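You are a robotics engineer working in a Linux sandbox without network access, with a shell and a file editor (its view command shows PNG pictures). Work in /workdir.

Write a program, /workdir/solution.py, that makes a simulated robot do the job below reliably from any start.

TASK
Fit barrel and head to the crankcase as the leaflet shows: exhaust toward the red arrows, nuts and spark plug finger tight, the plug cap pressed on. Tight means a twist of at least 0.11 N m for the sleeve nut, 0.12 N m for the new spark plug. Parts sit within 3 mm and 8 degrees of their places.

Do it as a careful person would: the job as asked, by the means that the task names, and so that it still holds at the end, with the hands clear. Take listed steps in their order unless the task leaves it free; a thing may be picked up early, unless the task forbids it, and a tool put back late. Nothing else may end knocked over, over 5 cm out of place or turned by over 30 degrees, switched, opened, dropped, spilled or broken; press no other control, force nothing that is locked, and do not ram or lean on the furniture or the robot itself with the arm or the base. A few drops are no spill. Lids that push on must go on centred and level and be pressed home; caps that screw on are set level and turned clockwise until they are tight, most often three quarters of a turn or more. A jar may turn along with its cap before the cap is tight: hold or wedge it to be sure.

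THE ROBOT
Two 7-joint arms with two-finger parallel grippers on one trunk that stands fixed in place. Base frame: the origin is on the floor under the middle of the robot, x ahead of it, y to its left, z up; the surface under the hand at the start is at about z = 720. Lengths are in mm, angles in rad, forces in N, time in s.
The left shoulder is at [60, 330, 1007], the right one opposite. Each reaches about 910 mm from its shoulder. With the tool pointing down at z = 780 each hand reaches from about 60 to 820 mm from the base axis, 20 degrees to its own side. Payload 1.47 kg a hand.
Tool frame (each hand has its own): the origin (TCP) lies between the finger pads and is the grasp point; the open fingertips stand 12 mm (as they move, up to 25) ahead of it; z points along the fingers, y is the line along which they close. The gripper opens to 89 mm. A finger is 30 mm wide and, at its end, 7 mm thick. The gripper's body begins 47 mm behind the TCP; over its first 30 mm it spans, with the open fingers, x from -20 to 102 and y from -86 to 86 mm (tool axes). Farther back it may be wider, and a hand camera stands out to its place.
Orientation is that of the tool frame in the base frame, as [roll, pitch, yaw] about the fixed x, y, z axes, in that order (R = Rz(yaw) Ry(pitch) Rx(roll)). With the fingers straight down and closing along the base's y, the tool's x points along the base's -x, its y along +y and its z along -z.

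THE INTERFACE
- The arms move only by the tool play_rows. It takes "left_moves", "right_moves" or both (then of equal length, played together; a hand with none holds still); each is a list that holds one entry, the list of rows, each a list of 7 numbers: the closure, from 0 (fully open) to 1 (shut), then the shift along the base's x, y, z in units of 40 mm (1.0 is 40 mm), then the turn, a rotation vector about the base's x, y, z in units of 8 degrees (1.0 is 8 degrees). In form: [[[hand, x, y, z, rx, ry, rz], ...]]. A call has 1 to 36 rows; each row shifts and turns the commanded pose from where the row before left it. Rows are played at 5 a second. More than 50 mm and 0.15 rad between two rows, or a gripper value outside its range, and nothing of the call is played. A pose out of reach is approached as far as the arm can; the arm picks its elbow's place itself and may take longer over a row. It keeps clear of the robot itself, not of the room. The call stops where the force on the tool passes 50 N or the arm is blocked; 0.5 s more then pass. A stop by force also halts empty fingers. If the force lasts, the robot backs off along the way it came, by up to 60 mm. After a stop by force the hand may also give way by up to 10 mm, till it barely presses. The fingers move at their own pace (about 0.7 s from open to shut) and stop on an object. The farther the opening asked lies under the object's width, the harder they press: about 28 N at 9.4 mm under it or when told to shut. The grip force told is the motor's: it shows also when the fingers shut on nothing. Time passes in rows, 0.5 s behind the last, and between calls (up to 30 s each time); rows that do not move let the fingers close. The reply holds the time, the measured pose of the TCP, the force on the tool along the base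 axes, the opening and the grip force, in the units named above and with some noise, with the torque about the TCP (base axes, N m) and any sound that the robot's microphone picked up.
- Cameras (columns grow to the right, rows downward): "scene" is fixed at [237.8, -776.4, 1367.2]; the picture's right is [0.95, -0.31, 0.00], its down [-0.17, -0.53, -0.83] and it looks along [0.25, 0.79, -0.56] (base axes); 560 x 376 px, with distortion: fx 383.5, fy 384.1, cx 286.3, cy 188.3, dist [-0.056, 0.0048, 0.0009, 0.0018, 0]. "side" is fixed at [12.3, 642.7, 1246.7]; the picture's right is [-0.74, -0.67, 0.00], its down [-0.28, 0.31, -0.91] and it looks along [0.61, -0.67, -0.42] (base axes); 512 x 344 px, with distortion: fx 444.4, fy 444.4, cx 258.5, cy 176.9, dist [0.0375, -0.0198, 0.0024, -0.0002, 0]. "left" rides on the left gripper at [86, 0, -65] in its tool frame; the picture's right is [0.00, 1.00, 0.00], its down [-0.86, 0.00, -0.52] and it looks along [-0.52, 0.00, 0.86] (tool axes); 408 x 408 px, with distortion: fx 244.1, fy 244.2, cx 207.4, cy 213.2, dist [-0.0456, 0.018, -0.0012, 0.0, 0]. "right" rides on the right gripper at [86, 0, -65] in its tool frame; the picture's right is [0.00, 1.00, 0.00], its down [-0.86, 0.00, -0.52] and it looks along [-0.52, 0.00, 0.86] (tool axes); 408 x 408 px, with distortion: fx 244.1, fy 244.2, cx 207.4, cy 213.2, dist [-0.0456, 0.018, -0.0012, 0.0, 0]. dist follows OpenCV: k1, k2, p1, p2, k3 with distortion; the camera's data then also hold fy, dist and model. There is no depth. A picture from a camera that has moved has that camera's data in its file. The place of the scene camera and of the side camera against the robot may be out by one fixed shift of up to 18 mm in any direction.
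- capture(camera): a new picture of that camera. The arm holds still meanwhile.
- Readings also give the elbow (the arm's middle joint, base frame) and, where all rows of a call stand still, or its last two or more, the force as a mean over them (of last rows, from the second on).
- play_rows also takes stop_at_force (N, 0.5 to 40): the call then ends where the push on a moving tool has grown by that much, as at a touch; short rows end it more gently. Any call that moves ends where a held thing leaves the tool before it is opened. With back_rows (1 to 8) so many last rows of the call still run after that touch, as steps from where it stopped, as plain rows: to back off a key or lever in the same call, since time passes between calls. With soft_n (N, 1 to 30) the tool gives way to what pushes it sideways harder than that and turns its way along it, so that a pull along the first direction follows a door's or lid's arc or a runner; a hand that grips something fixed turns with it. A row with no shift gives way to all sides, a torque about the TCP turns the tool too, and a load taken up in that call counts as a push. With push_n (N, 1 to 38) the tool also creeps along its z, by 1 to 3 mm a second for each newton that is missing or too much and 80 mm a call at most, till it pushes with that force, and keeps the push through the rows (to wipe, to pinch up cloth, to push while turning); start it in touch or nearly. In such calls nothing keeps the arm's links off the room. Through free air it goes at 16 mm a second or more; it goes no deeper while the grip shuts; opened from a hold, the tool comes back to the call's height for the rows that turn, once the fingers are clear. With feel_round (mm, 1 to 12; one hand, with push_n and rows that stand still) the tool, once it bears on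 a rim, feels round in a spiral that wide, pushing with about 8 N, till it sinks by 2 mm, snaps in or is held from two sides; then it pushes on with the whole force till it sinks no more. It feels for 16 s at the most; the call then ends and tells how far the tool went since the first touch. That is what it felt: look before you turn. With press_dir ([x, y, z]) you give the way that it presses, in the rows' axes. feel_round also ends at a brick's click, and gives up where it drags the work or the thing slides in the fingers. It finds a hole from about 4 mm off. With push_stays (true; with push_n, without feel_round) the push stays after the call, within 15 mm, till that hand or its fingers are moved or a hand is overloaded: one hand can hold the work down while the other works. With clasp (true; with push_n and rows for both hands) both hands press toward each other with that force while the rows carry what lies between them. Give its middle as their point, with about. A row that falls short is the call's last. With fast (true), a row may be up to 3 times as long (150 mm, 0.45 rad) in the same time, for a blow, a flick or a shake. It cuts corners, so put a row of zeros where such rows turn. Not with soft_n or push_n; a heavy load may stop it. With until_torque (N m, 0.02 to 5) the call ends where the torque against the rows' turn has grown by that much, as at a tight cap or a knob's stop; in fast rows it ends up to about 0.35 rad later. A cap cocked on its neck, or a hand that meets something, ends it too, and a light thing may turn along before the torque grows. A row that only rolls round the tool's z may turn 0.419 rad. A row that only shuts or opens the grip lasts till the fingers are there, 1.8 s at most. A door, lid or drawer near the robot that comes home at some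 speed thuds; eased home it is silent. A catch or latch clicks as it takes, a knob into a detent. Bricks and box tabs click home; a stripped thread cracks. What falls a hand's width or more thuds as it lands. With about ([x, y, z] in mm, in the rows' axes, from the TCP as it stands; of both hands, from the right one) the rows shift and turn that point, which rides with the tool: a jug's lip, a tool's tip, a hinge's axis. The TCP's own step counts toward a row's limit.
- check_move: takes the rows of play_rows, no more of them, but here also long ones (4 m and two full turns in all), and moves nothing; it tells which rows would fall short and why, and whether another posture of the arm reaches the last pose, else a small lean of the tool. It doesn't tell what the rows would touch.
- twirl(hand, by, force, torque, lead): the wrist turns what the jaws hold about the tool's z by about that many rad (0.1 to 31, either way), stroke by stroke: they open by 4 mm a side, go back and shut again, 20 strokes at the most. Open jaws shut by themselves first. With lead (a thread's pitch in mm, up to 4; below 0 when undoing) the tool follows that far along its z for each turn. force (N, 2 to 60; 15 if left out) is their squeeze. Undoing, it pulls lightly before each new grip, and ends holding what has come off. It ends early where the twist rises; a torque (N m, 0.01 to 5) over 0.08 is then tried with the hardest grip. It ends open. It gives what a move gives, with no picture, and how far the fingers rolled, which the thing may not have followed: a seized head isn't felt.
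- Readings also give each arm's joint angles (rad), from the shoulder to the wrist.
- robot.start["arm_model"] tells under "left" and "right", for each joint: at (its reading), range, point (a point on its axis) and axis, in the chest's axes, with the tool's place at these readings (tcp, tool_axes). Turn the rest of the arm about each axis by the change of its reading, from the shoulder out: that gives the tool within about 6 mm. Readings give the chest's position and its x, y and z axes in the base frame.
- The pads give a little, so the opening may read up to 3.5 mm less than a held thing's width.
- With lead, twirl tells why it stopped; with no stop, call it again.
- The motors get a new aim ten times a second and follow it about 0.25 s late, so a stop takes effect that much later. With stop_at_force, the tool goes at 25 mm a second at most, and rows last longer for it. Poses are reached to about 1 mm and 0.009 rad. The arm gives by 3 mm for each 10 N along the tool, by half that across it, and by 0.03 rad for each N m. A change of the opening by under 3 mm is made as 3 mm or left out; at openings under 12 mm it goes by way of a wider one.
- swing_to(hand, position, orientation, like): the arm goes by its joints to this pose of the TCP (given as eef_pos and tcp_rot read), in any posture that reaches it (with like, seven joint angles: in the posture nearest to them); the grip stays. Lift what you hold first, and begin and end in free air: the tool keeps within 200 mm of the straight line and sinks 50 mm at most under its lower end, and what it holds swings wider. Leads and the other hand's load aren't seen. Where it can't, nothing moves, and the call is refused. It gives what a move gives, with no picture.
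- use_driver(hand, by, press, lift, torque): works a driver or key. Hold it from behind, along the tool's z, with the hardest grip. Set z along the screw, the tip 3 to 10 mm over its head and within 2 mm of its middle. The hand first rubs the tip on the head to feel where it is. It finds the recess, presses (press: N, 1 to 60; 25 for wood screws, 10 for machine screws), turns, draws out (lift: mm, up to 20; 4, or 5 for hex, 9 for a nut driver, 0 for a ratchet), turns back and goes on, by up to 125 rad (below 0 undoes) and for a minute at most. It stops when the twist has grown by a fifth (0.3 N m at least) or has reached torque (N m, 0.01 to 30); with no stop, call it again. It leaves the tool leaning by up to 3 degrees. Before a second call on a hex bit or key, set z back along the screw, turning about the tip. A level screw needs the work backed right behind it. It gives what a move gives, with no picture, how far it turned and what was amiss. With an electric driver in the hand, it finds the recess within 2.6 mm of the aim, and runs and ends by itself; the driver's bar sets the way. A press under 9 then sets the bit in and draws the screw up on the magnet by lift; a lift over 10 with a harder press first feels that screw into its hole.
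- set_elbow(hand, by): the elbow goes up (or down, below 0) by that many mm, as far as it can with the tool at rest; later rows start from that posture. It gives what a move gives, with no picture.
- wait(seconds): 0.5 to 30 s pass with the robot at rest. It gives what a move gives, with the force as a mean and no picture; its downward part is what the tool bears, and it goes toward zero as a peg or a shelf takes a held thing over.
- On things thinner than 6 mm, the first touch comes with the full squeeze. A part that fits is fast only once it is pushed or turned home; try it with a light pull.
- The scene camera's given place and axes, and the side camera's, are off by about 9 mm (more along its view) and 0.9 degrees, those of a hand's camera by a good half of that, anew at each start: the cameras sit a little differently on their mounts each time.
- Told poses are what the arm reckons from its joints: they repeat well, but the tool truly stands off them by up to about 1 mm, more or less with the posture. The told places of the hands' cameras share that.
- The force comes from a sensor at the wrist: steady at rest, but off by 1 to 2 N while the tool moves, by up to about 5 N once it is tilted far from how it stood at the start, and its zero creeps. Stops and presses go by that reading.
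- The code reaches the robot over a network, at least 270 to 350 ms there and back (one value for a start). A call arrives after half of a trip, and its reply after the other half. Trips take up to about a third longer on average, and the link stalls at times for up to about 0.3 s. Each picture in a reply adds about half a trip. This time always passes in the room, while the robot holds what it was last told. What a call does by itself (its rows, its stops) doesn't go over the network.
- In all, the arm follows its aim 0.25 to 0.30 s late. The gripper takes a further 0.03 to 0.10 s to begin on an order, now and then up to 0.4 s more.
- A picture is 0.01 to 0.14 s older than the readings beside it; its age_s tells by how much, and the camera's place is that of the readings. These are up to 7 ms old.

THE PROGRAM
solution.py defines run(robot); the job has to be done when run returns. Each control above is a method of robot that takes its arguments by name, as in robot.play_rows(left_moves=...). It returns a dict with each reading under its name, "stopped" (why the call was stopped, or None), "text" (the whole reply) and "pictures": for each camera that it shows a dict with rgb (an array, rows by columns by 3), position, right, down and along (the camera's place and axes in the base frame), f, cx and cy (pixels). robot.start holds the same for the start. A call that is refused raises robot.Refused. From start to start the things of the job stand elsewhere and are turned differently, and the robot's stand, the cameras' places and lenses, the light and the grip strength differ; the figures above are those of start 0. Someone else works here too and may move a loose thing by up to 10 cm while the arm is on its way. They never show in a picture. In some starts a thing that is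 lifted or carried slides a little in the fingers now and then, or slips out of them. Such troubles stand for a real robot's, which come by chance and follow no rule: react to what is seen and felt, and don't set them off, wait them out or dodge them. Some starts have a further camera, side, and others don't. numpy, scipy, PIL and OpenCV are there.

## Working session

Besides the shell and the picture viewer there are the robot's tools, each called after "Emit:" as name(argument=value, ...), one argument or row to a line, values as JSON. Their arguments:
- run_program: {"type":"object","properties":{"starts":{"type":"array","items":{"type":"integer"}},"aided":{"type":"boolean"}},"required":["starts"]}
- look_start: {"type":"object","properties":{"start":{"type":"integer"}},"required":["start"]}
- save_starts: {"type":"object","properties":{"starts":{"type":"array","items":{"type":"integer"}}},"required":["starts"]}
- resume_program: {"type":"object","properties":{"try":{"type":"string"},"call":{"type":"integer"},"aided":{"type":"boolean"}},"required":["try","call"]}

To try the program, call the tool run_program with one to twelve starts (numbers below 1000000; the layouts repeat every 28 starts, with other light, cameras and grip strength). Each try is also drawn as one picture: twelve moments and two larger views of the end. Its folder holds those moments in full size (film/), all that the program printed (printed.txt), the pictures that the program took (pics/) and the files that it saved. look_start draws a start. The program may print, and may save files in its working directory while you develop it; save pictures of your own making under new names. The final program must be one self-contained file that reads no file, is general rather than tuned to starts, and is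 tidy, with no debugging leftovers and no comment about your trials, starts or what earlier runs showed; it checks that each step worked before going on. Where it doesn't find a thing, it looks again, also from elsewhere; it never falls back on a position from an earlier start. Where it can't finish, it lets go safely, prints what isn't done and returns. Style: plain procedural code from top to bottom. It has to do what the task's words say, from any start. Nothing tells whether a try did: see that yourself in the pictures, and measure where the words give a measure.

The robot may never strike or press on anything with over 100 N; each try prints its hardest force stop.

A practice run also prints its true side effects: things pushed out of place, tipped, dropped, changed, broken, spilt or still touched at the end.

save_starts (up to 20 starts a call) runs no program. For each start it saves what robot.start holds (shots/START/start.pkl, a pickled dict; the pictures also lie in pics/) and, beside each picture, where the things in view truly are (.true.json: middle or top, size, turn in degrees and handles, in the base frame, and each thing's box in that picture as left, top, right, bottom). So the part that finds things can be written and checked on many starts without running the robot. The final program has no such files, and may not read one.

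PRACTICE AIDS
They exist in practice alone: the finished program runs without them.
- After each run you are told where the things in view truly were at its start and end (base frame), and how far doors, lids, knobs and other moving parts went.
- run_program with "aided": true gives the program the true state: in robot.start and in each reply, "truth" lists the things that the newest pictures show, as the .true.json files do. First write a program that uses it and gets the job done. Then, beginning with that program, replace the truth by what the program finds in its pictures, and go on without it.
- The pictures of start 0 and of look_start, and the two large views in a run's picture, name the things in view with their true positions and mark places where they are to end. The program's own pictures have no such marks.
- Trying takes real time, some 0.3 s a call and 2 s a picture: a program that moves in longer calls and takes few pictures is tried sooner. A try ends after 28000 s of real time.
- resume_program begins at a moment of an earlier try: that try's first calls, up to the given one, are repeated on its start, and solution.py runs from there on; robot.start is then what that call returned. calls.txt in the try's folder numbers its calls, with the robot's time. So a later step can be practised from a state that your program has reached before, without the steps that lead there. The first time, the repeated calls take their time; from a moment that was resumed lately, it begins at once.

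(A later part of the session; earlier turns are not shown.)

```bash
cd /workdir; cat src/e_hand.py
```

```text
# ---------------------------------------------------------------- handling

def gripping(hand):
    return opening(hand) > W['asked'][hand] + 1.5 and W['now'][hand + '_grip_force'] > 8


def holding():
    hand = W['held']['hand']
    return opening(hand) > W['asked'][hand] + 1.5


def check_grip():
    if not holding():
        raise Trouble('the %s slipped out of the fingers' % W['held']['kind'])


def slide(hand, distance, step, limit):
    """Lowers the hand in steps, giving way sideways, till it is that far down or is held up; returns the way left."""
    play(hand, [STILL] * 2)
    zero, left, give = felt(hand), distance, np.zeros(3)
    bottom = pose(hand)[0][2] - distance
    for _ in range(int(2 * distance / step) + 12):
        if left < 0.5:
            break
        length = min(step, left)
        rows = int(np.ceil(length / 2))
        guard = dict(stop_at_force=limit + 2) if rows > 1 else {}
        stopped = play(hand, [((give - length * UP) / rows, np.zeros(3))] * rows + [STILL] * 2, **guard)
        before, left, push = left, pose(hand)[0][2] - bottom, felt(hand) - zero
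        if W['held']:
            check_grip()
        if before - left < 1 if stopped else push[2] > limit:
            break
        give = 0.12 * push * [1, 1, 0] * (np.hypot(*push[:2]) > 1.2 and not stopped)
    return left


def take(part, grip):
    """Takes a loose part with a planned grip, put right by a last look, and lifts it; one on the studs is levelled first."""
    hand, name, kind = grip['hand'], part['kind'], KINDS[part['kind']]
    go(hand, grip['q'], grip['p'] + grip['rise'] * UP, grip['R'], grip['opening'])
    p, R, score = fit([look(hand)], *outline(part), part['p'], part['R'], (4, 4, 0, 0, 0, 6 * (name != 'washer')))
    turned = R @ part['R'].T
    if score < 0.35 or np.linalg.norm(p - part['p']) > 6 or np.linalg.norm(rotvec(turned)) > 0.2:
        raise Trouble('the %s is not where it was' % name)
    goal, Rg = p + turned @ (grip['p'] - part['p']), turned @ grip['R']
    part.update(p=p, R=R)
    settle(hand, np.zeros(3), goal + (grip['rise'] - 6) * UP, Rg, 0.6)
    left = slide(hand, pose(hand)[0][2] - goal[2], 30, 6)
    if left < 2.5 and lies_flat(part):
        slide(hand, 16, 1.5, 22)
    if left < 2.5:
        jaws(hand, kind['shut'] * (grip['width'] > kind['shut']))
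    missed = Rg.T @ (pose(hand)[0] - goal) * [1, 0, 1]
    if lies_flat(part):
        shift(hand, 12 * UP, step=2)
    if left >= 2.5 or not gripping(hand) or ('rough' not in grip and abs(opening(hand) - grip['width']) > 4):
        jaws(hand, grip['opening'])
        shift(hand, grip['rise'] * UP)
        raise Trouble('the fingers did not get hold of the %s' % name)
    W['held'], W['placed'] = dict(in_tool(goal + Rg @ missed, Rg, part), hand=hand, had=part['R']), None
    W['loose'] = [each for each in W['loose'] if each is not part]
    if p[2] > STUD_TOP - 30:
        goal = at(0, 0, STUD_TOP + 4) - upright(hand) @ W['held']['p']
        must_move(hand, goal, upright(hand), step=1.5)
    must_move(hand, goal + grip['rise'] * UP, step=8)
    check_grip()


def load_pose():
    """The place and axes of the held part."""
    held = W['held']
    p, R = pose(held['hand'])
    return p + R @ held['p'], R @ held['R']


def measure_load(in_doubt=False):
    """Measures how the part sits in the fingers; that it has slid there must show clearly, unless it is suspected.

    Too little of a washer shows to tell that, so its way onto the stud is left to the sense of touch."""
    check_grip()
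    held = W['held']
    hand, kind = held['hand'], KINDS[held['kind']]
    view, (p, R), (tcp, Rt) = look(hand), load_pose(), pose(hand)
    ray, pads = unit(p - view['place']), tcp + 18 * Rt[:, 2]
    across = unit(np.cross(Rt[:, 1], ray))
    basis = np.array([across, np.cross(ray, across), ray]).T
    best = fit([view], kind['shape'], kind['colour'], p, R, (1, 0.5, 0.25, 0.5, 1, 0.5), (5, 3, 2, 2), basis)
    if held['kind'] != 'washer':
        slid = max((fit([view], kind['shape'], kind['colour'], pads + swung @ (p - pads) + far * Rt[:, 2], swung @ R,
                        (5, 0.7, 3, 0.7, 7, 0.7), (9, 5, 3, 2, 2), basis)
                    for far in (-4, 0, 4, 9) for swung in turn(Rt[:, 1], [0, -10, 10])), key=lambda each: each[2])
        if slid[2] > (best[2] + 0.08 if in_doubt or kind['width'] > 25 else 1.4 * best[2] + 0.15):
            best = slid
    if best[2] > (0.6 if held['kind'] == 'washer' else 0.3):
        held.update(in_tool(tcp, Rt, dict(held, p=best[0], R=best[1])))
    return view


def let_go(lift):
    hand = W['held']['hand']
    jaws(hand, min(opening(hand) + 9, OPEN))
    W['held'] = None
    shift(hand, lift * UP, step=10)


def lay_down(place):
    """Lays the held part on a free spot of the board."""
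    held = W['held']
    hand, name = held['hand'], held['kind']
    for above in (3, 15):
        for option in laying_options(hand, held, place, opening(hand), above)[:1]:
            travel(hand, option['q'], option['p'], option['R'])
            slide(hand, 26 + above, 30, 4)
            p, R = load_pose()
            R = lying(heading(R[:, 2])) if 'radius' in KINDS[name] else R
            W['loose'].insert(0, dict(kind=name, p=resting(name, p), R=R))
            return let_go(30)
    raise Trouble('no room to lay the %s down' % name)


def push_aside(part, push):
    """Pushes a loose part along the bench with the shut fingers."""
    hand, start = push['hand'], push['p']
    go(hand, push['q'], start + RISE * UP, push['R'], 0)
    settle(hand, np.zeros(3), start + (RISE - 6) * UP, push['R'], 0.6)
    if slide(hand, pose(hand)[0][2] - start[2], 30, 6) < 2.5:
        shift(hand, push['way'], step=10, stop_at_force=12)
    part['p'] = part['p'] + (pose(hand)[0] - start) * [1, 1, 0]
    W['loose'].sort(key=lambda each: each is not part)
    shift(hand, RISE * UP, step=10)


def fetch(name, place):
    """Takes a part of this kind so that it can be fitted; one that lies awkwardly is first got somewhere better."""
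    for shifts in range(5):
        if not loose(name):
            raise Trouble('no %s was found' % name)
        part = loose(name)[W['dice'].integers(len(loose(name))) if W['shuffle'] > 1 and not shifts else 0]
        grip = plan_fitting(part, place) if examine(part) else None
        if grip:
            return take(part, grip)
        push = plan_pushing(part)
        if push:
            push_aside(part, push)
        else:
            take(part, dict(plan_shifting(part, place), rough=True))
            lay_down(place)
    raise Trouble('the %s could not be laid so as to fit it' % name)


def upright(hand):
    """The tool's axes, turned so that the held part is upright and, if it is square, in line with the studs."""
    axes = load_pose()[1]
    R = align(axes[:, 2], UP)
    if KINDS[W['held']['kind']]['width'] > 25:
        R = turn(UP, 45 - (heading(W['engine'][1].T @ R @ axes[:, 0]) + 45) % 90) @ R
    return R @ pose(hand)[1]


def engine_offset(view):
    """The shift and turn by which this picture shows the engine off its assumed place, if its head or plate shows."""
    if 'base gasket' in W['wanted']:
        p, R, score = fit([view], PLATE_BODY, 'green', at(0, 0, PLATE), W['engine'][1], (2, 2, 0, 0, 0, 1), (5, 3, 2))
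        return (p - at(0, 0, PLATE)) * 0.7 * (score > 0.4), R @ W['engine'][1].T if score > 0.4 else np.eye(3)
    if 'head' not in W['wanted']:
        p, _, score = fit([view], HEAD, 'light', at(0, 0, HEAD_FOOT), W['exhaust'], (1, 1, 0, 0, 0, 0), (3, 2, 2))
        return (p - at(0, 0, HEAD_FOOT)) * min(score / 0.5, 1), np.eye(3)
    return np.zeros(3), np.eye(3)


def feel_on(place):
    """Tries the held part lightly at its place; where it meets a rim there, the hand feels round for the way on."""
    held = W['held']
    hand, kind = held['hand'], KINDS[held['kind']]
    for attempt, spin in enumerate((0, 0.6, -0.6, 1.2, -1.2)):
        off, turned = engine_offset(look(hand) if attempt and held['kind'] == 'washer' else measure_load(attempt > 0))
        aim = place * [1, 1, 0] + off + (kind['entry'] + 2.5) * UP + 0.4 * attempt * W['dice'].normal(0, [1, 1, 0])
        settle(hand, held['p'], aim, turn(UP, spin) @ turned @ upright(hand))
        caught = False
        if slide(hand, 6, 0.8, kind['touch']) > 1:
            stopped = play(hand, [STILL] * 2, push_n=kind['touch'] + 1, feel_round=4 + attempt, press_dir=[0, 0, -1])
            caught = held['kind'] == 'washer' and 'two sides' in str(stopped)
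            check_grip()
        if load_pose()[0][2] < aim[2] - (3.5 if caught else 4.8):
            return
        shift(hand, (aim[2] + 8 - load_pose()[0][2]) * UP, step=5)
    raise Trouble('the %s did not go on' % held['kind'])


def press(hand, most):
    """Presses down, harder step by step, till a snap is heard or the force is that high; then eases off."""
    play(hand, [STILL] * 2)
    zero = felt(hand)
    for _ in range(40):
        stopped = play(hand, [(-1.2 * UP, np.zeros(3)), STILL, STILL])
        if 'snap' in W['heard'] or stopped or (felt(hand) - zero)[2] > most:
            break
    if 'snap' in W['heard']:
        shift(hand, -1.5 * UP)
    for _ in range(6):
        if (felt(hand) - zero)[2] > 4:
            shift(hand, (felt(hand) - zero)[2] / 3.5 * UP, step=3)


def put_on(place):
    """Brings the held part over its place, feels for the way on and slides it down."""
    held = W['held']
    hand, name, kind = held['hand'], held['kind'], KINDS[held['kind']]
    measure_load()
    for least in (0.3, -1, -2.5, -5):
        seats = seat_options(hand, held, place, held['had'], least)
        if seats:
            break
    else:
        raise Trouble('the %s cannot be fitted in this grip' % name)
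    travel(hand, seats[0]['q'], seats[0]['p'], seats[0]['R'])
    feel_on(place)
    if name == 'washer':
        return
    for _ in range(3):
        slide(hand, load_pose()[0][2] - kind['low'] + 3 * (kind['low'] == kind['home']), kind['step'], kind['push'])
        measure_load()
        if load_pose()[0][2] < kind['low'] + 3:
            return
    raise Trouble('the %s did not slide down' % name)


def press_cap(place):
    """Presses on the cap's top with the shut fingers, for a cap that takes more than a grip on its sides can give."""
    poses = [(*pinch(place * [1, 1, 0] + 1022 * UP, yaw, tilt, 0.1, 0), tilt / 8)
             for yaw in range(0, 360, 20) for tilt in (0, 10, 20, 30)]
    p, R, cost = map(np.array, zip(*poses))
    for _, hand, k, q in options(p, R, cost, hand_balls(0), [6, 20], least=0)[:1]:
        go(hand, q, p[k] + 20 * UP, R[k], 0)
        settle(hand, np.zeros(3), p[k] + 5 * UP, R[k], 0.6)
        slide(hand, 12, 1.5, 2)
        press(hand, 43)
        shift(hand, 25 * UP, step=10)
    if 'snap' not in W['heard']:
        raise Trouble('the cap did not snap on')


def twist(hand, place):
    """The torque on the tool about the upright axis through a place."""
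    return W['now'][hand + '_wrist_torque'][2] + np.cross(pose(hand)[0] - place, felt(hand))[2] / 1000


def screw_in(name, place):
    """Turns a nut or the plug clockwise, stroke by stroke, until it is tight.

    As the torque's zero drifts, tight means that the reading falls by enough when the jaws let go, or that the
    hexagon's corners prise the jaws open, which takes more still."""
    top, width, depth, pitch = THREADS[name]
    spot, wide, own = place * [1, 1, 0] + top * UP, 1.155 * width + 7, W['built'][len(W['wanted'])]
    hexagon = own.pop(0)
    try:
        hand, tilt, first, sweep, q = plan_strokes(spot, width, depth)
    finally:
        own.insert(0, hexagon)

    def grip_pose(turned):
        return pinch(spot + pitch * (sweep - turned) / 360 * UP, first - turned, tilt, depth, width)

    def arc(start, end, **guard):
        """Lets the jaws move, then turns the hand round the part; an open hand is first put back on the arc."""
        count = int(np.ceil(abs(end - start) / (8.4 if tilt else 23.7)))
        p, R = map(np.array, zip(pose(hand), *map(grip_pose, np.linspace(start, end, count + 1))))
        rows = list(zip(np.diff(p, axis=0), rotvec(R[1:] @ R[:-1].transpose(0, 2, 1))))
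        rows[0] = tuple(0.7 * part for part in rows[0]) if not gripping(hand) else STILL
        return play(hand, [STILL] + rows + [STILL] * 2, **guard)

    p, R = grip_pose(0)
    go(hand, q, p + 30 * UP, R, wide)
    settle(hand, np.zeros(3), p + 24 * UP, R, 0.6)
    if slide(hand, pose(hand)[0][2] - p[2], 30, 5) > 2:
        raise Trouble('the fingers did not get round the %s' % name)
    turned, skewed = 0, False
    for done in range(0, 14 * 360, sweep):
        zero, pull, creeps, flat = twist(hand, spot), felt(hand), 3 * (skewed or done > 8 * 360), False
        for step in range(32):
            if turned > (sweep + 16 if creeps else sweep - 2):
                break
            W['asked'][hand] = width - 12
            stopped = arc(turned, turned + 3) if creeps else arc(turned, sweep, until_torque=0.13)
            if not gripping(hand):
                raise Trouble('the %s is not in the fingers' % name)
            turned = (first - heading(pose(hand)[1][:, 0]) + 60) % 360 - 60
            torque, span = twist(hand, spot), opening(hand) / width
            prised, flat, skewed = flat and span > 1.07, flat or span < 1.035, span > 1.05
            if prised or (creeps or not stopped) and torque - zero > FINGER_TIGHT + 0.02:
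                jaws(hand, wide)
                zero, flat = twist(hand, spot), False
                if prised or torque - zero > FINGER_TIGHT:
                    return shift(hand, 30 * UP, step=10)
            creeps = max(creeps - 1, 2 * bool(stopped), skewed or torque - zero > 0.1) * (step < 24)
        spot += 0.08 * (felt(hand) - pull) * [1, 1, 0]
        start = (turned + 30 * (span > 1.09) + 5) % 60 - 5
        W['asked'][hand] = wide
        arc(turned, start)
        turned = start
    raise Trouble('the %s did not get tight' % name)


# Of each threaded part: the height of its hexagon's top when home, its width, how deep it is gripped, its pitch.
THREADS = {'nut': (952.4, 14, 10.5, 1.25), 'plug': (957, 21, 9, 1.25)}
FINGER_TIGHT = 0.17
GRIP_PRESS = 22
```

```bash
cd /workdir; cat src/d_find.py
```

```text
# ----------------------------------------------------------- finding things

def grid(middle, half_x, half_y, cell):
    """Points of a level plane; rows run along y."""
    x, y = np.meshgrid(np.arange(-half_x, half_x + cell / 2, cell), np.arange(-half_y, half_y + cell / 2, cell))
    return middle + np.stack([x, y, 0 * x], -1)


def plan_view(view, kind, points):
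    """A channel of a picture, laid out on a grid of points, and which of them are in sight."""
    pixels = project(view, points).astype(np.float32)
    return cv2.remap(channel(view, kind), pixels, None, cv2.INTER_LINEAR), in_sight(view, pixels)


def search(views, shape, kind, points, yaws, count=3, blur=0.8):
    """The poses on a grid in which a flat shape lies best on the pictures' edges: (score, p, R), best first."""
    cell, slopes, cover = points[0, 1, 0] - points[0, 0, 0], 0, 0
    for view in views:
        image, shown = plan_view(view, kind, points)
        slope = np.array(np.gradient(cv2.GaussianBlur(image, None, blur))[::-1])
        slopes, cover = slopes - shown * slope / (np.hypot(*slope) + 5 / (1 + blur)), cover + shown
    slopes, reach = np.float32(slopes / np.maximum(cover, 1) ** 0.8), int(np.hypot(*shape[:, :2].T).max() / cell) + 1
    scores = []
    for R in turn(UP, np.array(yaws, float)):
        column, row = np.round(shape[:, :3] @ R.T / cell).astype(int).T[:2] + reach
        stamps = np.zeros((2, 2 * reach + 1, 2 * reach + 1), np.float32)
        np.add.at(stamps, (slice(None), row, column), (shape[:, 3:6] @ R.T).T[:2] / len(shape))
        scores.append(sum(cv2.filter2D(slope, -1, stamp, borderType=cv2.BORDER_CONSTANT)
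                          for slope, stamp in zip(slopes, stamps)))
    best, found = np.max(scores, 0), []
    for _ in range(count):
        row, column = np.unravel_index(best.argmax(), best.shape)
        found.append((best[row, column], points[row, column], turn(UP, yaws[np.argmax([s[row, column] for s in scores])])))
        cv2.circle(best, (int(column), int(row)), max(reach // 2, 2), -1, -1)
    return found


def place_engine(p, R):
    W['engine'] = (np.array([p[0], p[1], 0.]), R)
    W['fixtures'] = fixtures()
    W['built']['studs'] = [block(at(*stud), 4, 4, STUD_TOP, DECK, 4) for stud in STUDS]
    W['built']['piston'] = [block(at(0, 0, 0), 23, 23, 873.5, corner=23)]


def spot_engine():
    """Finds the crankcase's green plate roughly; while the pictures leave a doubt, takes more from high up."""
    W['fixtures'] = {'bench': block([0, 0], 2000, 2000, 950, R=np.eye(3)),
                     'beyond': block([1100, 0], 500, 2000, 1200, R=np.eye(3))}
    views = [look(camera) for camera in W['robot'].start['pictures']]
    room, votes = grid(np.array([550., 50., PLATE]), 400, 600, 4), []
    for hand, x, y in ((None, 0, 0), ('left', 400, 100), ('right', 400, -100), ('left', 330, 300), ('right', 330, 0)):
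        if hand:
            p, R = np.array([x, y, 1060.]), tool(180 - y / 8)
            go(hand, inverse(hand, p[None], R[None])[0][0], p, R)
            views = [look(hand)]
        votes += [(max(score - 0.3, 1e-3) * (2 if view['hand'] else 1), p)
                  for view in views for score, p, _ in search([view], PLATE_EDGE, 'green', room, [-5, 0, 5], 2, 2.5)]
        weights, places = map(np.array, zip(*votes))
        agree = np.linalg.norm(places[:, None] - places, axis=2) < 55
        support = agree @ weights
        best = agree[support.argmax()]
        if support.max() > 0.4 + 1.5 * support[~best].max(initial=0):
            return np.average(places[best], 0, weights[best]), np.eye(3)
    raise Trouble('the crankcase was not found')


def calibrate(hand):
    """Measures how the hand's camera sits, by the fingers against the board, and the board's colour in its pictures."""
    side, found = np.sign(shoulder(hand)[1]), []
    spots = [at(-30, y, BOARD) for y in (-270, -200, -130, 130 * side, 250 * side, -300)]
    for spot in sorted(spots, key=lambda spot: np.linalg.norm(spot - shoulder(hand)) > 780):
        try:
            view = look_at(spot, UP, 235, hands=[hand], rays=[(-0.75, 0, 0.66)])
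        except Trouble:
            continue
        pixels = project(view, grid(at(-30, 0, BOARD), 140, 360, 8))
        colours = np.array([sample(view['rgb'][..., k], pixels[in_sight(view, pixels)]) for k in range(3)]).T
        W['wood'][hand] = np.float32(np.median(colours / colours.mean(1, keepdims=True).clip(1), 0))
        found.append(mount_from_fingers(view))
        if sum(max(score - 0.75, 0) for _, _, score in found) > 0.25:
            break
    if not found or max(score for _, _, score in found) < 0.6:
        raise Trouble('the %s camera could not be measured' % hand)
    places, axes, scores = map(np.array, zip(*found))
    W['mount'][hand] = (np.average(places, 0, scores ** 20), Rotation.from_matrix(axes).mean(scores ** 20).as_matrix())


def find_engine():
    """Finds the crankcase, and the side of it that the red arrows mark."""
    place_engine(*spot_engine())
    W['unseen'] = [block(at(-30, 0, 0), 190, 420, 825), block(at(0, 0, 0), 60, 60, 950)]
    for hand in HANDS:
        calibrate(hand)
    views = []
    for towards in ((-0.4, 0, 1), (0, 0.5, 1), (0, -0.5, 1), (0.3, 0, 1)):
        views.append(look_at(at(0, 0, STUD_TOP + 5), towards, 160))
        _, p, R = search(views, PLATE_EDGE, 'green', grid(at(0, 0, PLATE), 150, 160, 2), range(-12, 13, 3), 1)[0]
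        p, R, score = fit(views, PLATE_BODY, 'green', p, R)
        sides = [min(np.percentile([plan_view(view, 'red', p + grid([-62, y, 0], 12, 16, 1.5) @ side.T)[0]
                                    for view in views], 97) for y in (-50, 50))
                 for side in R @ turn(UP, [0, 90, 180, 270])]
        if score > 0.55 and max(sides) > 15 + 2 * np.median(sides).clip(0):
            place_engine(p, R)
            W['unseen'] = [block(at(-30, 240, 0), 190, 180, 825)]
            W['exhaust'] = R @ turn(UP, 90 * np.argmax(sides))
            return
    raise Trouble('the plate with the red arrows was not found')


def lying(yaw, slope=0.):
    """The axes of a nut, the plug or the cap whose top end points that way."""
    return turn(UP, yaw) @ turn([0, 1, 0], 90 - slope) @ turn(UP, 30)


def resting(name, p):
    """Where a part at about this place has its origin: on its holder, if that is there, else on the ground."""
    heights = [z for x, y, z in HOLDERS.get(name, ()) if np.linalg.norm((at(x, y, z) - p)[:2]) < KINDS[name]['width'] / 3]
    return np.array([p[0], p[1], heights[0] if heights else ground(p) + KINDS[name]['rest']])


def patches(view, name, points):
    """Brass patches of about a nut's size, or red ones of the cap's, on a grid: (score, p, R)."""
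    (red, shown), (brass, _), (grey, _) = (plan_view(view, kind, points) for kind in ('red', 'brass', 'grey'))
    mask = (brass > np.minimum(12 + 0.2 * grey, 42)) & (red < 0.55 * brass) if name == 'nut' else red > 15 + 0.55 * grey
    mask = cv2.morphologyEx(np.uint8(mask & shown), cv2.MORPH_CLOSE, np.ones((5, 5)))
    count, labels = cv2.connectedComponents(cv2.morphologyEx(mask, cv2.MORPH_OPEN, np.ones((3, 3))))
    cell, found = points[0, 1, 0] - points[0, 0, 0], []
    for label in range(1, count):
        patch = points[labels == label]
        share = len(patch) * cell ** 2 / (560 if name == 'nut' else 900)
        if 0.2 < share < 3.5:
            spread, axes = np.linalg.eigh(np.cov(patch.T))
            if 2.2 ** 2 < spread[1] < 13 ** 2:
                steep = unit(view['place'] - patch.mean(0))[2]
                found.append((min(share, 1) * steep, patch.mean(0), lying(heading(axes[:, 2]))))
    return found


def plug_likeness(view, p, R):
    """How much a place looks like the plug: a white insulator, a grey hexagon and a dark thread in a row."""
    pieces = [p + np.outer(np.linspace(a, b, 9), R[:, 2]) for a, b in ((0, 22), (-19, -7), (-31, -24))]
    white, _, dark = (np.median(seen(view, 'grey', piece)) + 1 for piece in pieces)
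    neutral = min(tint(view, 'steel', piece) for piece in pieces)
    return np.prod(np.clip([2.2 * (white - dark) / (white + dark), neutral / 0.22, white / 150], 0, 1))


# For each kind of part: the height at which it is looked for, the turns that are tried, and the least score.
SOUGHT = {'base gasket': (745.5, range(0, 90, 10), 0.45), 'barrel': (815, range(0, 90, 6), 0.5),
          'head gasket': (745.5, range(0, 90, 10), 0.38), 'head': (760, range(0, 180, 6), 0.29),
          'washer': (743.6, [0], 0.68), 'nut': (740, None, 0.18), 'plug': (742, range(0, 360, 15), 0.5),
          'cap': (742, None, 0.2)}


def spot(view, name, middle, half_x, half_y):
    """What may be loose parts of one kind, in a stretch of the bench round that middle: (score, p, R)."""
    (height, yaws, least), kind = SOUGHT[name], KINDS[name]
    points = grid(middle * [1, 1, 0] + height * UP, half_x, half_y, 1.5)
    if name == 'plug':
        found = [(score, p, lying(heading(R[:, 0]))) for score, p, R in search([view], INSULATOR, 'white', points, yaws, 12)]
        found = [(score * plug_likeness(view, p, R), p, R) for score, p, R in found]
    elif yaws is None:
        found = patches(view, name, points)
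    else:
        found = search([view], kind['shape'], kind['colour'], points, yaws, 5 if name == 'washer' else 1)
    solid = np.array([*map(W['fixtures'].get, ('case', 'shaft', 'far clutter')), *sum(W['built'].values(), [])])
    return [(score, p, R) for score, p, R in found if score > least and in_clear_view(view['place'][None], p, solid, 0)[0]]


def loose(name):
    return [part for part in W['loose'] if part['kind'] == name]


def survey():
    """Looks over the board, and on from elsewhere while some are missing, and lists the parts still to be fitted."""
    views, found = [], {name: [] for name in W['wanted']}
    for k, (x, y, z) in enumerate([(-30, 270, 830), (125, 70, 745), (125, -70, 745), (-30, -270, 745), (-120, -30, 745),
                                   (-120, 300, 830), (-130, 110, 830), (90, -340, 745), (-130, -340, 745),
                                   (70, 320, 830), (0, -130, 745), (0, 130, 830)]):
        try:
            views.append(look_at(at(x, y, z) + W['shuffle'] * W['dice'].uniform(-5, 5, 3) * [1, 1, 0], UP, 1060 - z))
        except Trouble as trouble:
            print(trouble)
            continue
        parts = []
        for name in found:
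            found[name] += [(*each, views[-1]) for each in spot(views[-1], name, at(-5, 0, 0), 200, 460)]
            apart = 24 if name in ('nut', 'washer') else np.inf
            for _, p, R, view in sorted(found[name], key=lambda each: -each[0]):
                if all(np.linalg.norm(p - part['p']) > apart for part in parts if part['kind'] == name):
                    parts.append(dict(kind=name, p=p, R=R, view=view))
        if k >= 4 and all(sum(part['kind'] == name for part in parts) >= W['wanted'].count(name) for name in found):
            break
    if not views:
        raise Trouble('the board could not be looked at')
    for part in parts:
        kind, view = KINDS[part['kind']], part.pop('view')
        if 'radius' not in kind:
            part['p'], part['R'], _ = fit([view], kind['shape'], kind['colour'], resting(part['kind'], part['p']), part['R'])
        if part['kind'] == 'barrel':
            W['unseen'] = [block(part['p'], 71, 71, 795, corner=71)]
    W['loose'] = parts
    if not W['leaflet']:
        above = [view for view in views if (view['place'] - at(70, 0, 0)) @ W['engine'][1][:, 0] > 0]
        yaws = heading(W['engine'][1][:, 0]) + np.arange(-3, 3.1, 0.5)
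        for score, p, R in search(above, LEAFLET_EDGE, 'light', grid(at(173, 110, 850), 20, 110, 1), yaws, 1, 2) if above else ():
            if score > 0.7:
                W['leaflet'] = (p * [1, 1, 0], R)
                W['fixtures'] = fixtures()


def cocked_gasket(name):
    """A list of the gasket that hangs tilted on the studs, if it does."""
    kind, top = KINDS[name], at(0, 0, STUD_TOP + 1.5)
    views = [look_at(top, UP + side * W['exhaust'][:, 1], 160) for side in (0.3, -0.3)]
    p, R, score = max((fit(views, kind['shape'], kind['colour'], top - (0.55 * tilt + lower) * UP,
                           W['exhaust'] @ turn(UP, yaw) @ turn([0, 1, 0], tilt), (4, 4, 6, 8, 8, 2), (12, 8, 5, 3, 2))
                       for yaw in range(0, 360, 90) for tilt in (12, 24, 36) for lower in (0, 12)), key=lambda each: each[2])
    return [dict(kind=name, p=p, R=R)] if score > 0.36 and p[2] > STUD_TOP - 30 else []


def exhaust_seen(view, p, R):
    """Whether the brown stub shows at the barrel's -x side; None if the picture does not show that spot."""
    points = p + grid(np.array([-61., 0, -32]), 5, 6, 2).reshape(-1, 3) @ R.T
    body = np.array([block(p, 45, 45, p[2], R=R)])
    if in_clear_view(view['place'][None], points.mean(0), body, 0)[0] and in_sight(view, project(view, points)).all():
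        red, steel = (np.median(seen(view, kind, points) / (seen(view, 'grey', points) + 3)) for kind in ('red', 'steel'))
        return bool(0.04 < min(red + 0.02, red + steel / 2) and red < 0.6)
    return None


def examine_barrel(part):
    """Finds out on which side the barrel's exhaust is: from above, then from its likeliest sides, till two looks agree."""
    sides, votes, looked = part['R'] @ turn(UP, [0, 90, 180, 270]), np.zeros(4), np.zeros(4)
    for k in range(6):
        side = np.argmax(votes - looked)
        looked[side] += 1.5 * (k > 0)
        try:
            view = look_at(part['p'], UP - 0.4 * (k > 0) * sides[side][:, 0], 220, part)
        except Trouble as trouble:
            print(trouble)
            continue
        p, R, score = fit([view], BARREL, 'light', part['p'], part['R'], (3, 3, 0, 0, 0, 3))
        if score < 0.4 or np.linalg.norm(p - part['p']) > 6:
            raise Trouble('the barrel is not where it was')
        votes += [{True: 1, None: 0, False: -1}[exhaust_seen(view, p, axes)] for axes in sides]
        second, best = np.argsort(votes)[-2:]
        if votes[best] >= 2 + max(votes[second], 0):
            part['R'], W['unseen'] = sides[best], []
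            return True
    raise Trouble("the barrel's exhaust was not found")


def outline(part):
    """The shape and channel by which a loose part is fitted; off the board, only the plug's insulator stands out."""
    ends = part['p'] + np.outer([-30, 30], part['R'][:, 2])
    if part['kind'] == 'plug' and min(map(ground, ends)) < BOARD:
        return PLUG[3:4], 'white'
    return KINDS[part['kind']]['shape'], KINDS[part['kind']]['colour']


def fit_rod(part, views, spots):
    """Fits a nut, the plug or the cap, seen at these spots in the views, as lying, leaning or standing."""
    kind, (shape, colour), fits = KINDS[part['kind']], outline(part), []
    flat = ground(part['p']) + kind['rest']
    for height, slope, bonus in ((flat, 0, 0.1), (BOARD + 4, 25, 0), (BOARD + 4, -25, 0),
                                 (ground(part['p']) + kind['box'][1][2], 90, 0)):
        p = np.mean([on_level(view, project(view, place), height)[0] for view, place in zip(views, spots)], 0)
        p, R, score = fit(views, shape, colour, p, lying(heading(part['R'][:, 2]), slope), (9, 9, 2, 12, 12, 12),
                          (12, 8, 5, 3, 2))
        fits.append((score + bonus, p, R))
    score, p, R = max(fits, key=lambda each: each[0])
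    if abs(R[2, 2]) < 0.12 and abs(p[2] - flat) < 3:
        p, R, _ = fit(views, shape, colour, resting(part['kind'], p), lying(heading(R[:, 2])), spans=(4, 3, 2))
    part.update(p=p, R=R)
    return score


def bore_seen(view, p, R):
    """How much of a bore shows in a nut's end at -z; None if the picture does not show that end well."""
    face = p - 17 * R[:, 2]
    inner, outer = (face + np.vstack([ring(r)[:, :3] for r in radii]) @ R.T for radii in ((1.8, 2.6, 3.3), (5.2, 6)))
    if unit(view['place'] - face) @ -R[:, 2] > 0.34 and in_sight(view, project(view, outer)).all():
        return 1 - np.percentile(seen(view, 'grey', inner), 20) / (np.median(seen(view, 'grey', outer)) + 1e-6)


def groove_seen(view, p, R):
    """How dark a thin ring shows round the cap, near its end at +z."""
    front = unit(np.cross(R[:, 2], np.cross(view['place'] - p, R[:, 2])))
    rings = np.arange(4, 17, 0.25)[:, None, None] * R[:, 2] + 10 * turn(R[:, 2], np.arange(-40, 41, 10)) @ front
    shade = np.log(seen(view, 'grey', p + rings).mean(1) + 5)
    return (np.minimum(shade[:-12], shade[12:]) - shade[6:-6]).max()


def examine_rod(part):
    """Measures how a nut, the plug or the cap lies; returns whether it also showed which way round it is."""
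    name, views, spots, axis = part['kind'], [], [], unit(part['R'][:, 2] * [1, 1, 0])
    across = np.cross(UP, axis)
    for aside in [1.1 * axis, -1.1 * axis] * (name == 'nut') + [0.4 * across, -0.4 * across, 0.4 * axis, -0.4 * axis]:
        try:
            view = look_at(part['p'], UP + aside, 150 if name == 'nut' else 180, part)
        except Trouble as trouble:
            print(trouble)
            continue
        near = [each for each in spot(view, name, part['p'], 75, 75) if np.linalg.norm((each[1] - part['p'])[:2]) < 28]
        if near:
            _, p, R = min(near, key=lambda each: np.linalg.norm(each[1] - part['p']) - 20 * each[0])
            views, spots = views + [view], spots + [p]
            if len(views) == 1:
                part['R'] = R
        elif not views:
            break
        if len(views) > 1 and np.linalg.norm(views[-1]['place'] - views[0]['place']) > 45:
            break
    if not views or fit_rod(part, views, spots) < 0.45:
        raise Trouble('the %s is not where it was' % name)
    if name == 'plug':
        return True
    p, ways = part['p'], [part['R'], part['R'] @ turn([1, 0, 0], 180)]
    signs = [[(bore_seen if name == 'nut' else groove_seen)(view, p, R) for view in views] for R in ways]
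    first, second = (max([each for each in end if each is not None], default=0.22) for end in signs)
    part['R'] = ways[int(second > first)]
    return abs(first - second) > (0.09 if name == 'nut' else 0.05)


def fit_fallen(part, views):
    """Fits a gasket or the head as lying level, or, if that shows clearly better, as leaning on something."""
    kind, p, R = KINDS[part['kind']], part['p'], part['R']
    level = fit(views, kind['shape'], kind['colour'], resting(part['kind'], p), turn(UP, heading(R[:, 0])), (6, 6, 0, 0, 0, 6))
    leaning = max((fit(views, kind['shape'], kind['colour'], p + rise * UP, lean @ R, (6, 6, 6, 8, 8, 6), (12, 8, 5, 3, 2))
                   for rise in (2, 10) for lean in (np.eye(3), *turn([1, 0, 0], [12, -12]), *turn([0, 1, 0], [12, -12]))),
                  key=lambda each: each[2])
    moved = np.linalg.norm(leaning[0] - level[0]) > 2.5 or leaning[1][2, 2] < 0.998
    part['p'], part['R'], score = leaning if moved and leaning[2] > level[2] + 0.05 else level
    return score


def examine(part):
    """Looks closely at a loose part, where the survey does not tell enough; returns whether its pose is now known."""
    if part['kind'] == 'barrel':
        return examine_barrel(part)
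    if W['shuffle'] and KINDS[part['kind']]['width'] > 25 and part['p'][2] < DECK:
        sides = turn(UP, heading(part['p'] - at(0, 0, 0)) + np.array([70, -70]))[:, :, 0]
        if fit_fallen(part, [look_at(part['p'] + 15 * UP, UP + 0.3 * side, 210, part) for side in sides]) < 0.3:
            raise Trouble('the %s is not where it was' % part['kind'])
    return 'radius' not in KINDS[part['kind']] or examine_rod(part)
```

```bash
cd /workdir; cat dev/lg.sh dev/build.py dev/wrap.py; ls runs | tail -15; W=170 dev/lg.sh 037_start288 150 280 2>/dev/null | head -120
```

```text
#!/bin/bash
# lg.sh RUN FROM TO [grep -v pattern]; every Nth slide line only
awk -v a=$2 -v b=$3 '$1>=a && $1<=b' /workdir/runs/$1/log.txt | grep -v -E "${4:-^$}" | awk -v N=${N:-1000} '/ slide/{n++; last=$0; if(n%N==0){print; last=""}; next} {if(last!=""){print last; last=""} print}' | cut -d' ' -f1,3- | sed 's/ \. / /' | cut -c1-${W:-130}
import sys,glob,base64,zlib
s=''.join(open(f).read() for f in sorted(glob.glob('/workdir/src/[a-z]_*.py')))
for f in sys.argv[1:]:
    if ':' in f:
        r,n=f.split(':');d=open('/workdir/runs/%s/cp/%03d.pkl'%(r,int(n)),'rb').read();s+='\nRESUME=%r\n'%base64.b64encode(zlib.compress(d)).decode()
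    else: s+='\n'+open('/workdir/dev/%s.py'%f).read()
compile(s,'solution.py','exec');open('/workdir/solution.py','w').write(s);print(len(s.split('\n')),'lines')


# ======================================================== development logging
import pickle, sys, time, traceback, os
LOG = dict(views=[], calls=0, t0=time.process_time(), quiet=0)
def fmt(x):
    if isinstance(x, np.ndarray): return '[' + ' '.join('%.1f' % v for v in x).replace('-0.0', '0').replace('.0', '') + ']'
    return '%.2f' % x if isinstance(x, (float, np.floating)) else x
def log(*a):
    with open('log.txt', 'a') as f:
        print(LOG['calls'], '%.0f' % W['now'].get('clock', 0), *map(fmt, a), file=f)
SKIP = ('call', '_call', 'play', 'move', 'must_move', 'shift', 'swing', 'go', '<listcomp>', '<lambda>', '<genexpr>', 'install', 'do_job', 'fetch', 'examine', 'measure_load_', 'fit', 'look')
def where(n=3):
    return '<'.join([f.name for f in reversed(traceback.extract_stack()[:-2]) if f.name not in SKIP][:n]).split('<run')[0]
def state():
    return {k: v for k, v in W.items() if k not in ('robot', 'now')}
def look(camera):
    r = W['robot'].capture(camera=camera); v = as_view(r['pictures'][camera], camera if camera in HANDS else None); LOG['calls'] += 1
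    LOG['views'].append(dict({k: x for k, x in v.items() if k not in ('rgb', 'hidden')}, call=LOG['calls'], camera=camera, where=where(4), truth=r.get('truth'),
                             held=pickle.loads(pickle.dumps(W['held'])), engine=W.get('engine'), exhaust=W.get('exhaust'), loose=pickle.loads(pickle.dumps(W['loose'])), wanted=list(W['wanted'])))
    v['call'] = LOG['calls']; LOG['truth'] = r.get('truth')
    pickle.dump(dict(views=LOG['views'], mount=W['mount'], wood=W['wood']), open('views.pkl', 'wb'))
    log('look', camera[0], where(), r.get('heard', ''))
    return v
_call = call
def call(name, **k):
    LOG['calls'] += 1
    try:
        s = _call(name, **k)
    except Trouble as e:
        LOG['calls'] -= 1; raise
    h = k.get('hand') or ('left' if 'left_moves' in k else 'right'); r = W['now']
    why = (s or '').replace('stopped in', '').replace('the force on the tool changed by as much as was asked', 'FORCE').replace('the torque grew by the amount asked', 'TORQUE').replace('(%s hand)' % h, '').split('; the comm')[0][:120]
    log('.', h[0], pose(h)[0], felt(h), r[h + '_wrist_torque'][2], 'w%.1f/%.0f' % (opening(h), r[h + '_grip_force']), where(2), why)
    if r.get('heard'): log('HEARD', r['heard'])
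    return s
_fit = fit
def fit(views, shape, kind, p, R, *a, **k):
    out = _fit(views, shape, kind, p, R, *a, **k)
    if LOG['quiet']: LOG['fits'].append(out[2])
    elif 'mount_from' not in where():
        log('fit', kind, len(views), out[0], 'by', out[0] - p, np.degrees(rotvec(out[1] @ R.T)), float(out[2]), where(1))
    return out
_ml = measure_load
def measure_load(*a):
    LOG.update(quiet=1, fits=[]); p, R = load_pose()
    try: v = _ml(*a)
    finally: LOG['quiet'] = 0
    q, Q = load_pose(); things = LOG['truth'] or []
    things = things['things'] if isinstance(things, dict) else things
    t = min([t for t in things if W['held']['kind'] in t['name']], key=lambda t: np.linalg.norm(t['centre'] - q), default=None)
    log('load', W['held']['kind'], q, 'tilt %.0f' % np.degrees(np.arccos(min(Q[2, 2], 1))), 'by', q - p, np.degrees(rotvec(Q @ R.T)), float(LOG['fits'][0]), float(max(LOG['fits'][1:], default=0)),
        *(['TRUE', t['centre'] - q, t['tilt']] if t else []))
    return v
_mff = mount_from_fingers
def mount_from_fingers(v):
    out = _mff(v); log('mount', out[0], float(out[2])); return out
def Trouble_init(self, *a):
    Exception.__init__(self, *a); log('TROUBLE', *a, where(4))
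Trouble.__init__ = Trouble_init
def checkpoint(name):
    if W['wanted'] and W['wanted'][0] == STOP: raise Trouble('dev stop')
    os.makedirs('cp', exist_ok=True); pickle.dump(dict(state(), calls=LOG['calls']), open('cp/%03d.pkl' % LOG['calls'], 'wb')); log('DONE', name, 'cpu %.0f' % (time.process_time() - LOG['t0']))
_recover = recover
def recover(*a):
    os.makedirs('cp', exist_ok=True); pickle.dump(dict(state(), calls=LOG['calls']), open('cp/%03d.pkl' % LOG['calls'], 'wb'))
    return _recover(*a)

RESUME = STOP = None
_run = run
def run(robot):
    if 'tweak' in globals(): tweak(robot)
    if not RESUME:
        try: return _run(robot)
        except Exception as e:
            log('CRASH', traceback.format_exc()); return print('Stopped by crash', repr(e)[:80])
    import base64, zlib
    begin(robot); W.update(pickle.loads(zlib.decompress(base64.b64decode(RESUME)))); LOG['calls'] = W.pop('calls')
    try: do_job()
    except Trouble as e: print('Stopped', e)
    finish()
def print(*a, _p=print, **k):
    if 'file' in k: return _p(*a, **k)
    if str(a[0]).startswith('Stopped'): _p('%d:' % LOG['calls'], *a)
036_start298
036_start301
036_start306
037_start280
037_start282
037_start284
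037_start285
037_start286
037_start288
037_start294
037_start296
037_start297
037_start298
037_start301
037_start306
150 l [537.4 120.7 968.4] [-0.2 -1 0] 0.05 w88.7/0 travel<travel 
151 l [593.1 -18 974.4] [0.2 -0.9 -0.3] 0.01 w88.7/0 travel<travel 
152 look l look_at<survey<recover 
153 l [442.8 -216.2 974] [0.9 -0.6 -0.5] -0.03 w88.7/0 travel<travel 
154 look l look_at<survey<recover 
155 l [370.2 25.9 974.6] [0.8 -0.5 0.1] -0.02 w88.7/0 travel<travel 
156 look l look_at<survey<recover 
157 l [335.7 349.7 974.1] [0.1 -1 -0.4] 0.03 w88.7/0 travel<travel 
158 look l look_at<survey<recover 
159 l [337.4 160.6 974.5] [-0.1 -0.9 0] 0.02 w88.7/0 travel<travel 
160 look l look_at<survey<recover 
161 l [548.9 -305.3 953.5] [-0.4 -1.5 0.7] 0.14 w88.7/0 travel<travel 
162 look l look_at<survey<recover 
163 l [337.8 -300.9 972.9] [0.3 -0.5 0.1] 0.01 w88.7/0 travel<travel 
164 look l look_at<survey<recover 
165 l [553.3 277.7 993.4] [0.5 -0.8 -0.5] 0.00 w88.7/0 travel<travel 
166 look l look_at<survey<recover 
166 fit light 1 [457.1 274.9 815] by [-0.7 0 0] [0 0 -0.6] 0.98 survey
166 fit orange 1 [562.9 323.8 745.5] by [0 -0.6 0] [0 0 -0.1] 0.70 survey
166 fit light 1 [383.3 378.7 732] by [0.4 -1.2 0] [0 0 -2.1] 0.69 survey
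166 fit steel 1 [562.7 -284.9 743.6] by [-0.2 -0.3 0] [0 0 0] 1.00 survey
166 fit steel 1 [562.7 -235 743.6] by [-0.2 0.1 0] [0 0 0] 1.00 survey
166 fit steel 1 [562.5 -133.4 743.6] by [-0.3 -0.3 0] [0 0 0] 1.00 survey
166 fit steel 1 [562.2 -185.2 743.6] by [-0.7 0.4 0] [0 0 -0.8] 1.00 survey
167 l [427.1 243.5 950] [0.1 -0.7 0.8] 0.01 w88.7/0 travel<travel 
168 look l look_at<examine_barrel 
168 fit light 1 [456.8 274.9 815] by [-0.3 0 0] [0 0 0.1] 0.98 examine_barrel
169 l [351.6 243.8 920.8] [0 -1.4 1] 0.05 w88.7/0 travel<travel 
170 look l look_at<examine_barrel 
170 fit light 1 [457.3 274.9 815] by [0.1 0 0] [0 0 0] 0.97 examine_barrel
170 RES seen barrel [-36.2 251 815] tilt 0 TRUE [-48.4 251.1 773] 0
171 l [351.6 243.7 920.9] [0 -1.3 1.2] 0.05 w42.3/0 jaws<take 
172 l [380.3 289.3 1095.8] [0.2 -0.6 0.4] 0.02 w42.3/0 travel<travel 
173 l [457.6 306.7 867.8] [0.8 -0.6 -0.3] 0.01 w42.3/0 travel<travel 
174 l [457.5 306 851.9] [0.4 -0.6 0] 0.01 w42.3/0 travel<travel 
175 look l take 
175 fit light 1 [456.9 275.1 815] by [-0.3 0.2 0] [0 0 0] 0.78 take
176 l [457.1 306.8 846.1] [0.3 -0.8 0.2] 0.01 w42.3/0 settle<take 
178 l [457 306.5 816.2] [0.6 -0.9 0] 0.01 w42.3/0 slide<take 
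179 l [457.3 306.9 816.3] [0.9 0 0] 0.04 w26.9/22 jaws<take 
180 l [457.2 306.1 852.1] [0 -0.7 -7] 0.01 w26.9/23 take 
181 look l measure_load<measure_load<put_on 
181 load barrel [456.8 274.4 851.1] tilt 0 by [-0.1 -0.2 0.2] [0.1 -0.2 -0.4] 0.90 0.90 TRUE [-11.8 0.6 -42.1] 0
182 l [456.6 306.6 876.2] [0.2 -0.6 -7.2] 0.00 w26.9/22 travel<travel 
183 l [494 193 1034.4] [1 -1 -6.9] 0.01 w26.9/22 travel<travel 
184 l [493.1 55.4 1048.9] [0.2 -0.8 -6.5] 0.01 w26.9/22 travel<travel 
185 l [493.7 56.2 1025.3] [0.2 -0.8 -6.8] 0.00 w26.9/22 travel<travel 
186 look l measure_load<measure_load<feel_on 
186 load barrel [493.5 24.5 1024.3] tilt 0 by [0 0 0] [-0.1 0.1 0] 0.75 0.75 TRUE [-12.5 0.5 -42.3] 0
187 l [493.3 55.5 1013] [0.2 -0.7 -6.5] 0.01 w26.9/22 settle<feel_on 
188 l [493.4 55.7 1013.3] [0.2 -0.6 -6.6] 0.01 w26.9/22 settle<feel_on 
189 l [493.6 55.7 1014.2] [0.4 -0.6 -6.6] 0.01 w26.9/22 settle<feel_on 
195 l [494.1 55.6 1011.7] [0.3 -0.3 -1.5] -0.02 w26.9/21 slide<feel_on 
196 l [492.1 55.4 952] [0.1 -1.1 -4.5] 0.07 w26.4/22 feel_on<put_on 
204 l [492.6 55.2 911.6] [1.9 -1.7 -4.5] 0.04 w26.9/22 slide<put_on  row 4 : FORCE
205 look l measure_load<measure_load<put_on 
205 load barrel [493.2 23.8 908.4] tilt 2 by [0.7 0.3 -0.9] [-0.7 1.7 0.1] 0.39 0.44 TRUE [-12.2 1.2 -41.4] 1
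207 l [492.7 55.3 911] [0.2 -0.3 -7.1] -0.05 w26.9/22 slide<put_on  row 4 : FORCE
208 look l measure_load<measure_load<put_on 
208 load barrel [493.1 24.1 908] tilt 1 by [-0.2 0.2 0.2] [-0.5 0.7 0.2] 0.48 0.49 TRUE [-12.1 0.9 -42] 1
210 l [492.7 55.3 910.5] [0.3 0.1 -7.1] -0.06 w26.9/22 slide<put_on  row 4 : FORCE
211 look l measure_load<measure_load<put_on 
211 load barrel [493 24.2 907.6] tilt 1 by [-0.1 0.1 0.1] [-0.1 0.2 0.1] 0.47 0.49 TRUE [-12 0.8 -42.6] 1
211 TROUBLE the barrel did not slide down put_on
212 l [492.7 55.3 910.5] [-0.6 0 -6.9] 0.01 w26.9/22 get_clear<recover 
213 l [492.1 55.3 914.8] [-1.4 0 -6.1] 0.05 w26.9/22 get_clear<recover  row 3 : FORCE
214 l [491.9 55.2 915.1] [-1.4 -0.1 -6.1] 0.06 w26.9/22 get_clear<recover  row 3 : FORCE
215 l [491.9 55.3 915.2] [-0.7 -0.4 -6.7] 0.04 w26.9/22 get_clear<recover  row 3 : FORCE
216 l [491.9 55.3 915.2] [-0.6 -0.5 -6.7] 0.03 w26.9/22 get_clear<recover  row 3 : FORCE
217 l [491.9 55.3 915.2] [-0.7 -0.6 -6.7] 0.02 w26.9/22 get_clear<recover  row 3 : FORCE
218 l [492.2 55.3 918.3] [-2.9 1.3 -1.4] -0.03 w26.9/22 get_clear<recover  row 3 : FORCE
219 l [491.9 55.8 954.9] [-1.1 -0.8 -6.8] 0.04 w26.4/22 travel<travel 
220 l [481.7 36.6 1013.2] [-1.7 -1.7 4.4] 0.02 w0.0/18 travel<travel stopped : the held thing left the tool
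220 TROUBLE the left arm did not get where it was sent (stopped (left hand): the held thing left the tool; the commanded pose is now the measured one) travel<travel<lay_d
221 l [481.5 40.7 1001.8] [0 -0.7 0] 0.02 w0.0/18 get_clear<recover 
222 l [430.6 225.1 994] [0.2 -0.4 0.3] 0.01 w0.0/18 travel<travel 
223 l [430.5 224.6 993.8] [0.1 -1.1 0.3] 0.01 w88.7/0 jaws<look_at 
224 look l look_at<survey<recover 
225 l [575.9 86.5 974.3] [-0.5 -1 0.4] 0.04 w88.7/0 travel<travel 
226 look l look_at<survey<recover 
227 l [603.7 -32 974.4] [0.2 -1 0] 0.03 w88.7/0 travel<travel 
228 look l look_at<survey<recover 
229 l [426.2 -179.2 958.9] [-0.1 -1 -0.4] 0.04 w88.7/0 travel<travel 
230 look l look_at<survey<recover 
231 l [351 48.1 992.9] [0.2 -1.2 0] 0.01 w88.7/0 travel<travel 
232 look l look_at<survey<recover 
233 l [332 370.8 994.3] [0.7 -1.1 0] 0.01 w88.7/0 travel<travel 
234 look l look_at<survey<recover 
235 l [355.8 183.3 994] [0.3 -0.8 -0.1] 0.01 w88.7/0 travel<travel 
236 look l look_at<survey<recover 
237 l [249.7 562.5 1096.9] [0.5 -1 0] 0.02 w88.7/0 travel<travel 
238 r [547.9 -326.9 974.6] [0.9 0.4 0.2] 0.00 w88.7/0 travel<travel 
239 look r look_at<survey<recover 
240 r [332.3 -277.3 992.8] [0.5 0.1 0.6] 0.01 w88.7/0 travel<travel 
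241 look r look_at<survey<recover 
242 r [508.9 296.4 961.2] [1.2 1.3 0.4] 0.00 w88.7/0 travel<travel 
243 look r look_at<survey<recover 
244 r [455.9 -79.7 974.6] [0.7 0.7 0.4] -0.03 w88.7/0 travel<travel 
245 look r look_at<survey<recover 
246 r [430.5 151.1 994] [0.4 0.6 0.8] 0.00 w88.7/0 travel<travel 
247 look r look_at<survey<recover 
247 fit orange 1 [561.5 323.8 745.5] by [0.1 -0.6 0] [0 0 0.1] 0.70 survey
247 fit light 1 [383.6 378.1 732] by [0.7 -0.2 0] [0 0 -2] 0.82 survey
247 fit steel 1 [562.4 -185.2 743.6] by [-0.5 0.4 0] [0 0 -2.5] 1.00 survey
247 fit steel 1 [562.5 -135.3 743.6] by [-0.4 -0.6 0] [0 0 0] 1.00 survey
247 fit steel 1 [560.7 -236.1 743.6] by [-0.6 0.5 0] [0 0 -3.8] 1.00 survey
247 fit steel 1 [562.2 -284.5 743.6] by [-0.7 0.2 0] [0 0 -4.6] 1.00 survey
247 TROUBLE no barrel was found run
248 r [430.3 151.6 994] [0.3 0.1 0.5] 0.00 w88.7/0 get_clear<recover 
249 r [386 255.1 960.3] [1.4 1.1 0.2] 0.00 w88.7/0 travel<travel 
250 look r look_at<survey<recover 
251 r [603.2 96.3 974.2] [0.8 0.7 0.3] 0.00 w88.7/0 travel<travel 
252 look r look_at<survey<recover 
253 r [562.3 -66 993.4] [0.4 0.3 0.6] 0.01 w88.7/0 travel<travel 
254 look r look_at<survey<recover 
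255 r [405.9 -248.7 993] [0.5 0 0.3] 0.00 w88.7/0 travel<travel 
256 look r look_at<survey<recover 
257 r [346.8 12 974.2] [0.7 0.5 0.3] -0.01 w88.7/0 travel<travel 
258 look r look_at<survey<recover 
259 r [386.4 271.1 974.7] [0.9 0.1 0.6] 0.04 w88.7/0 travel<travel 
```

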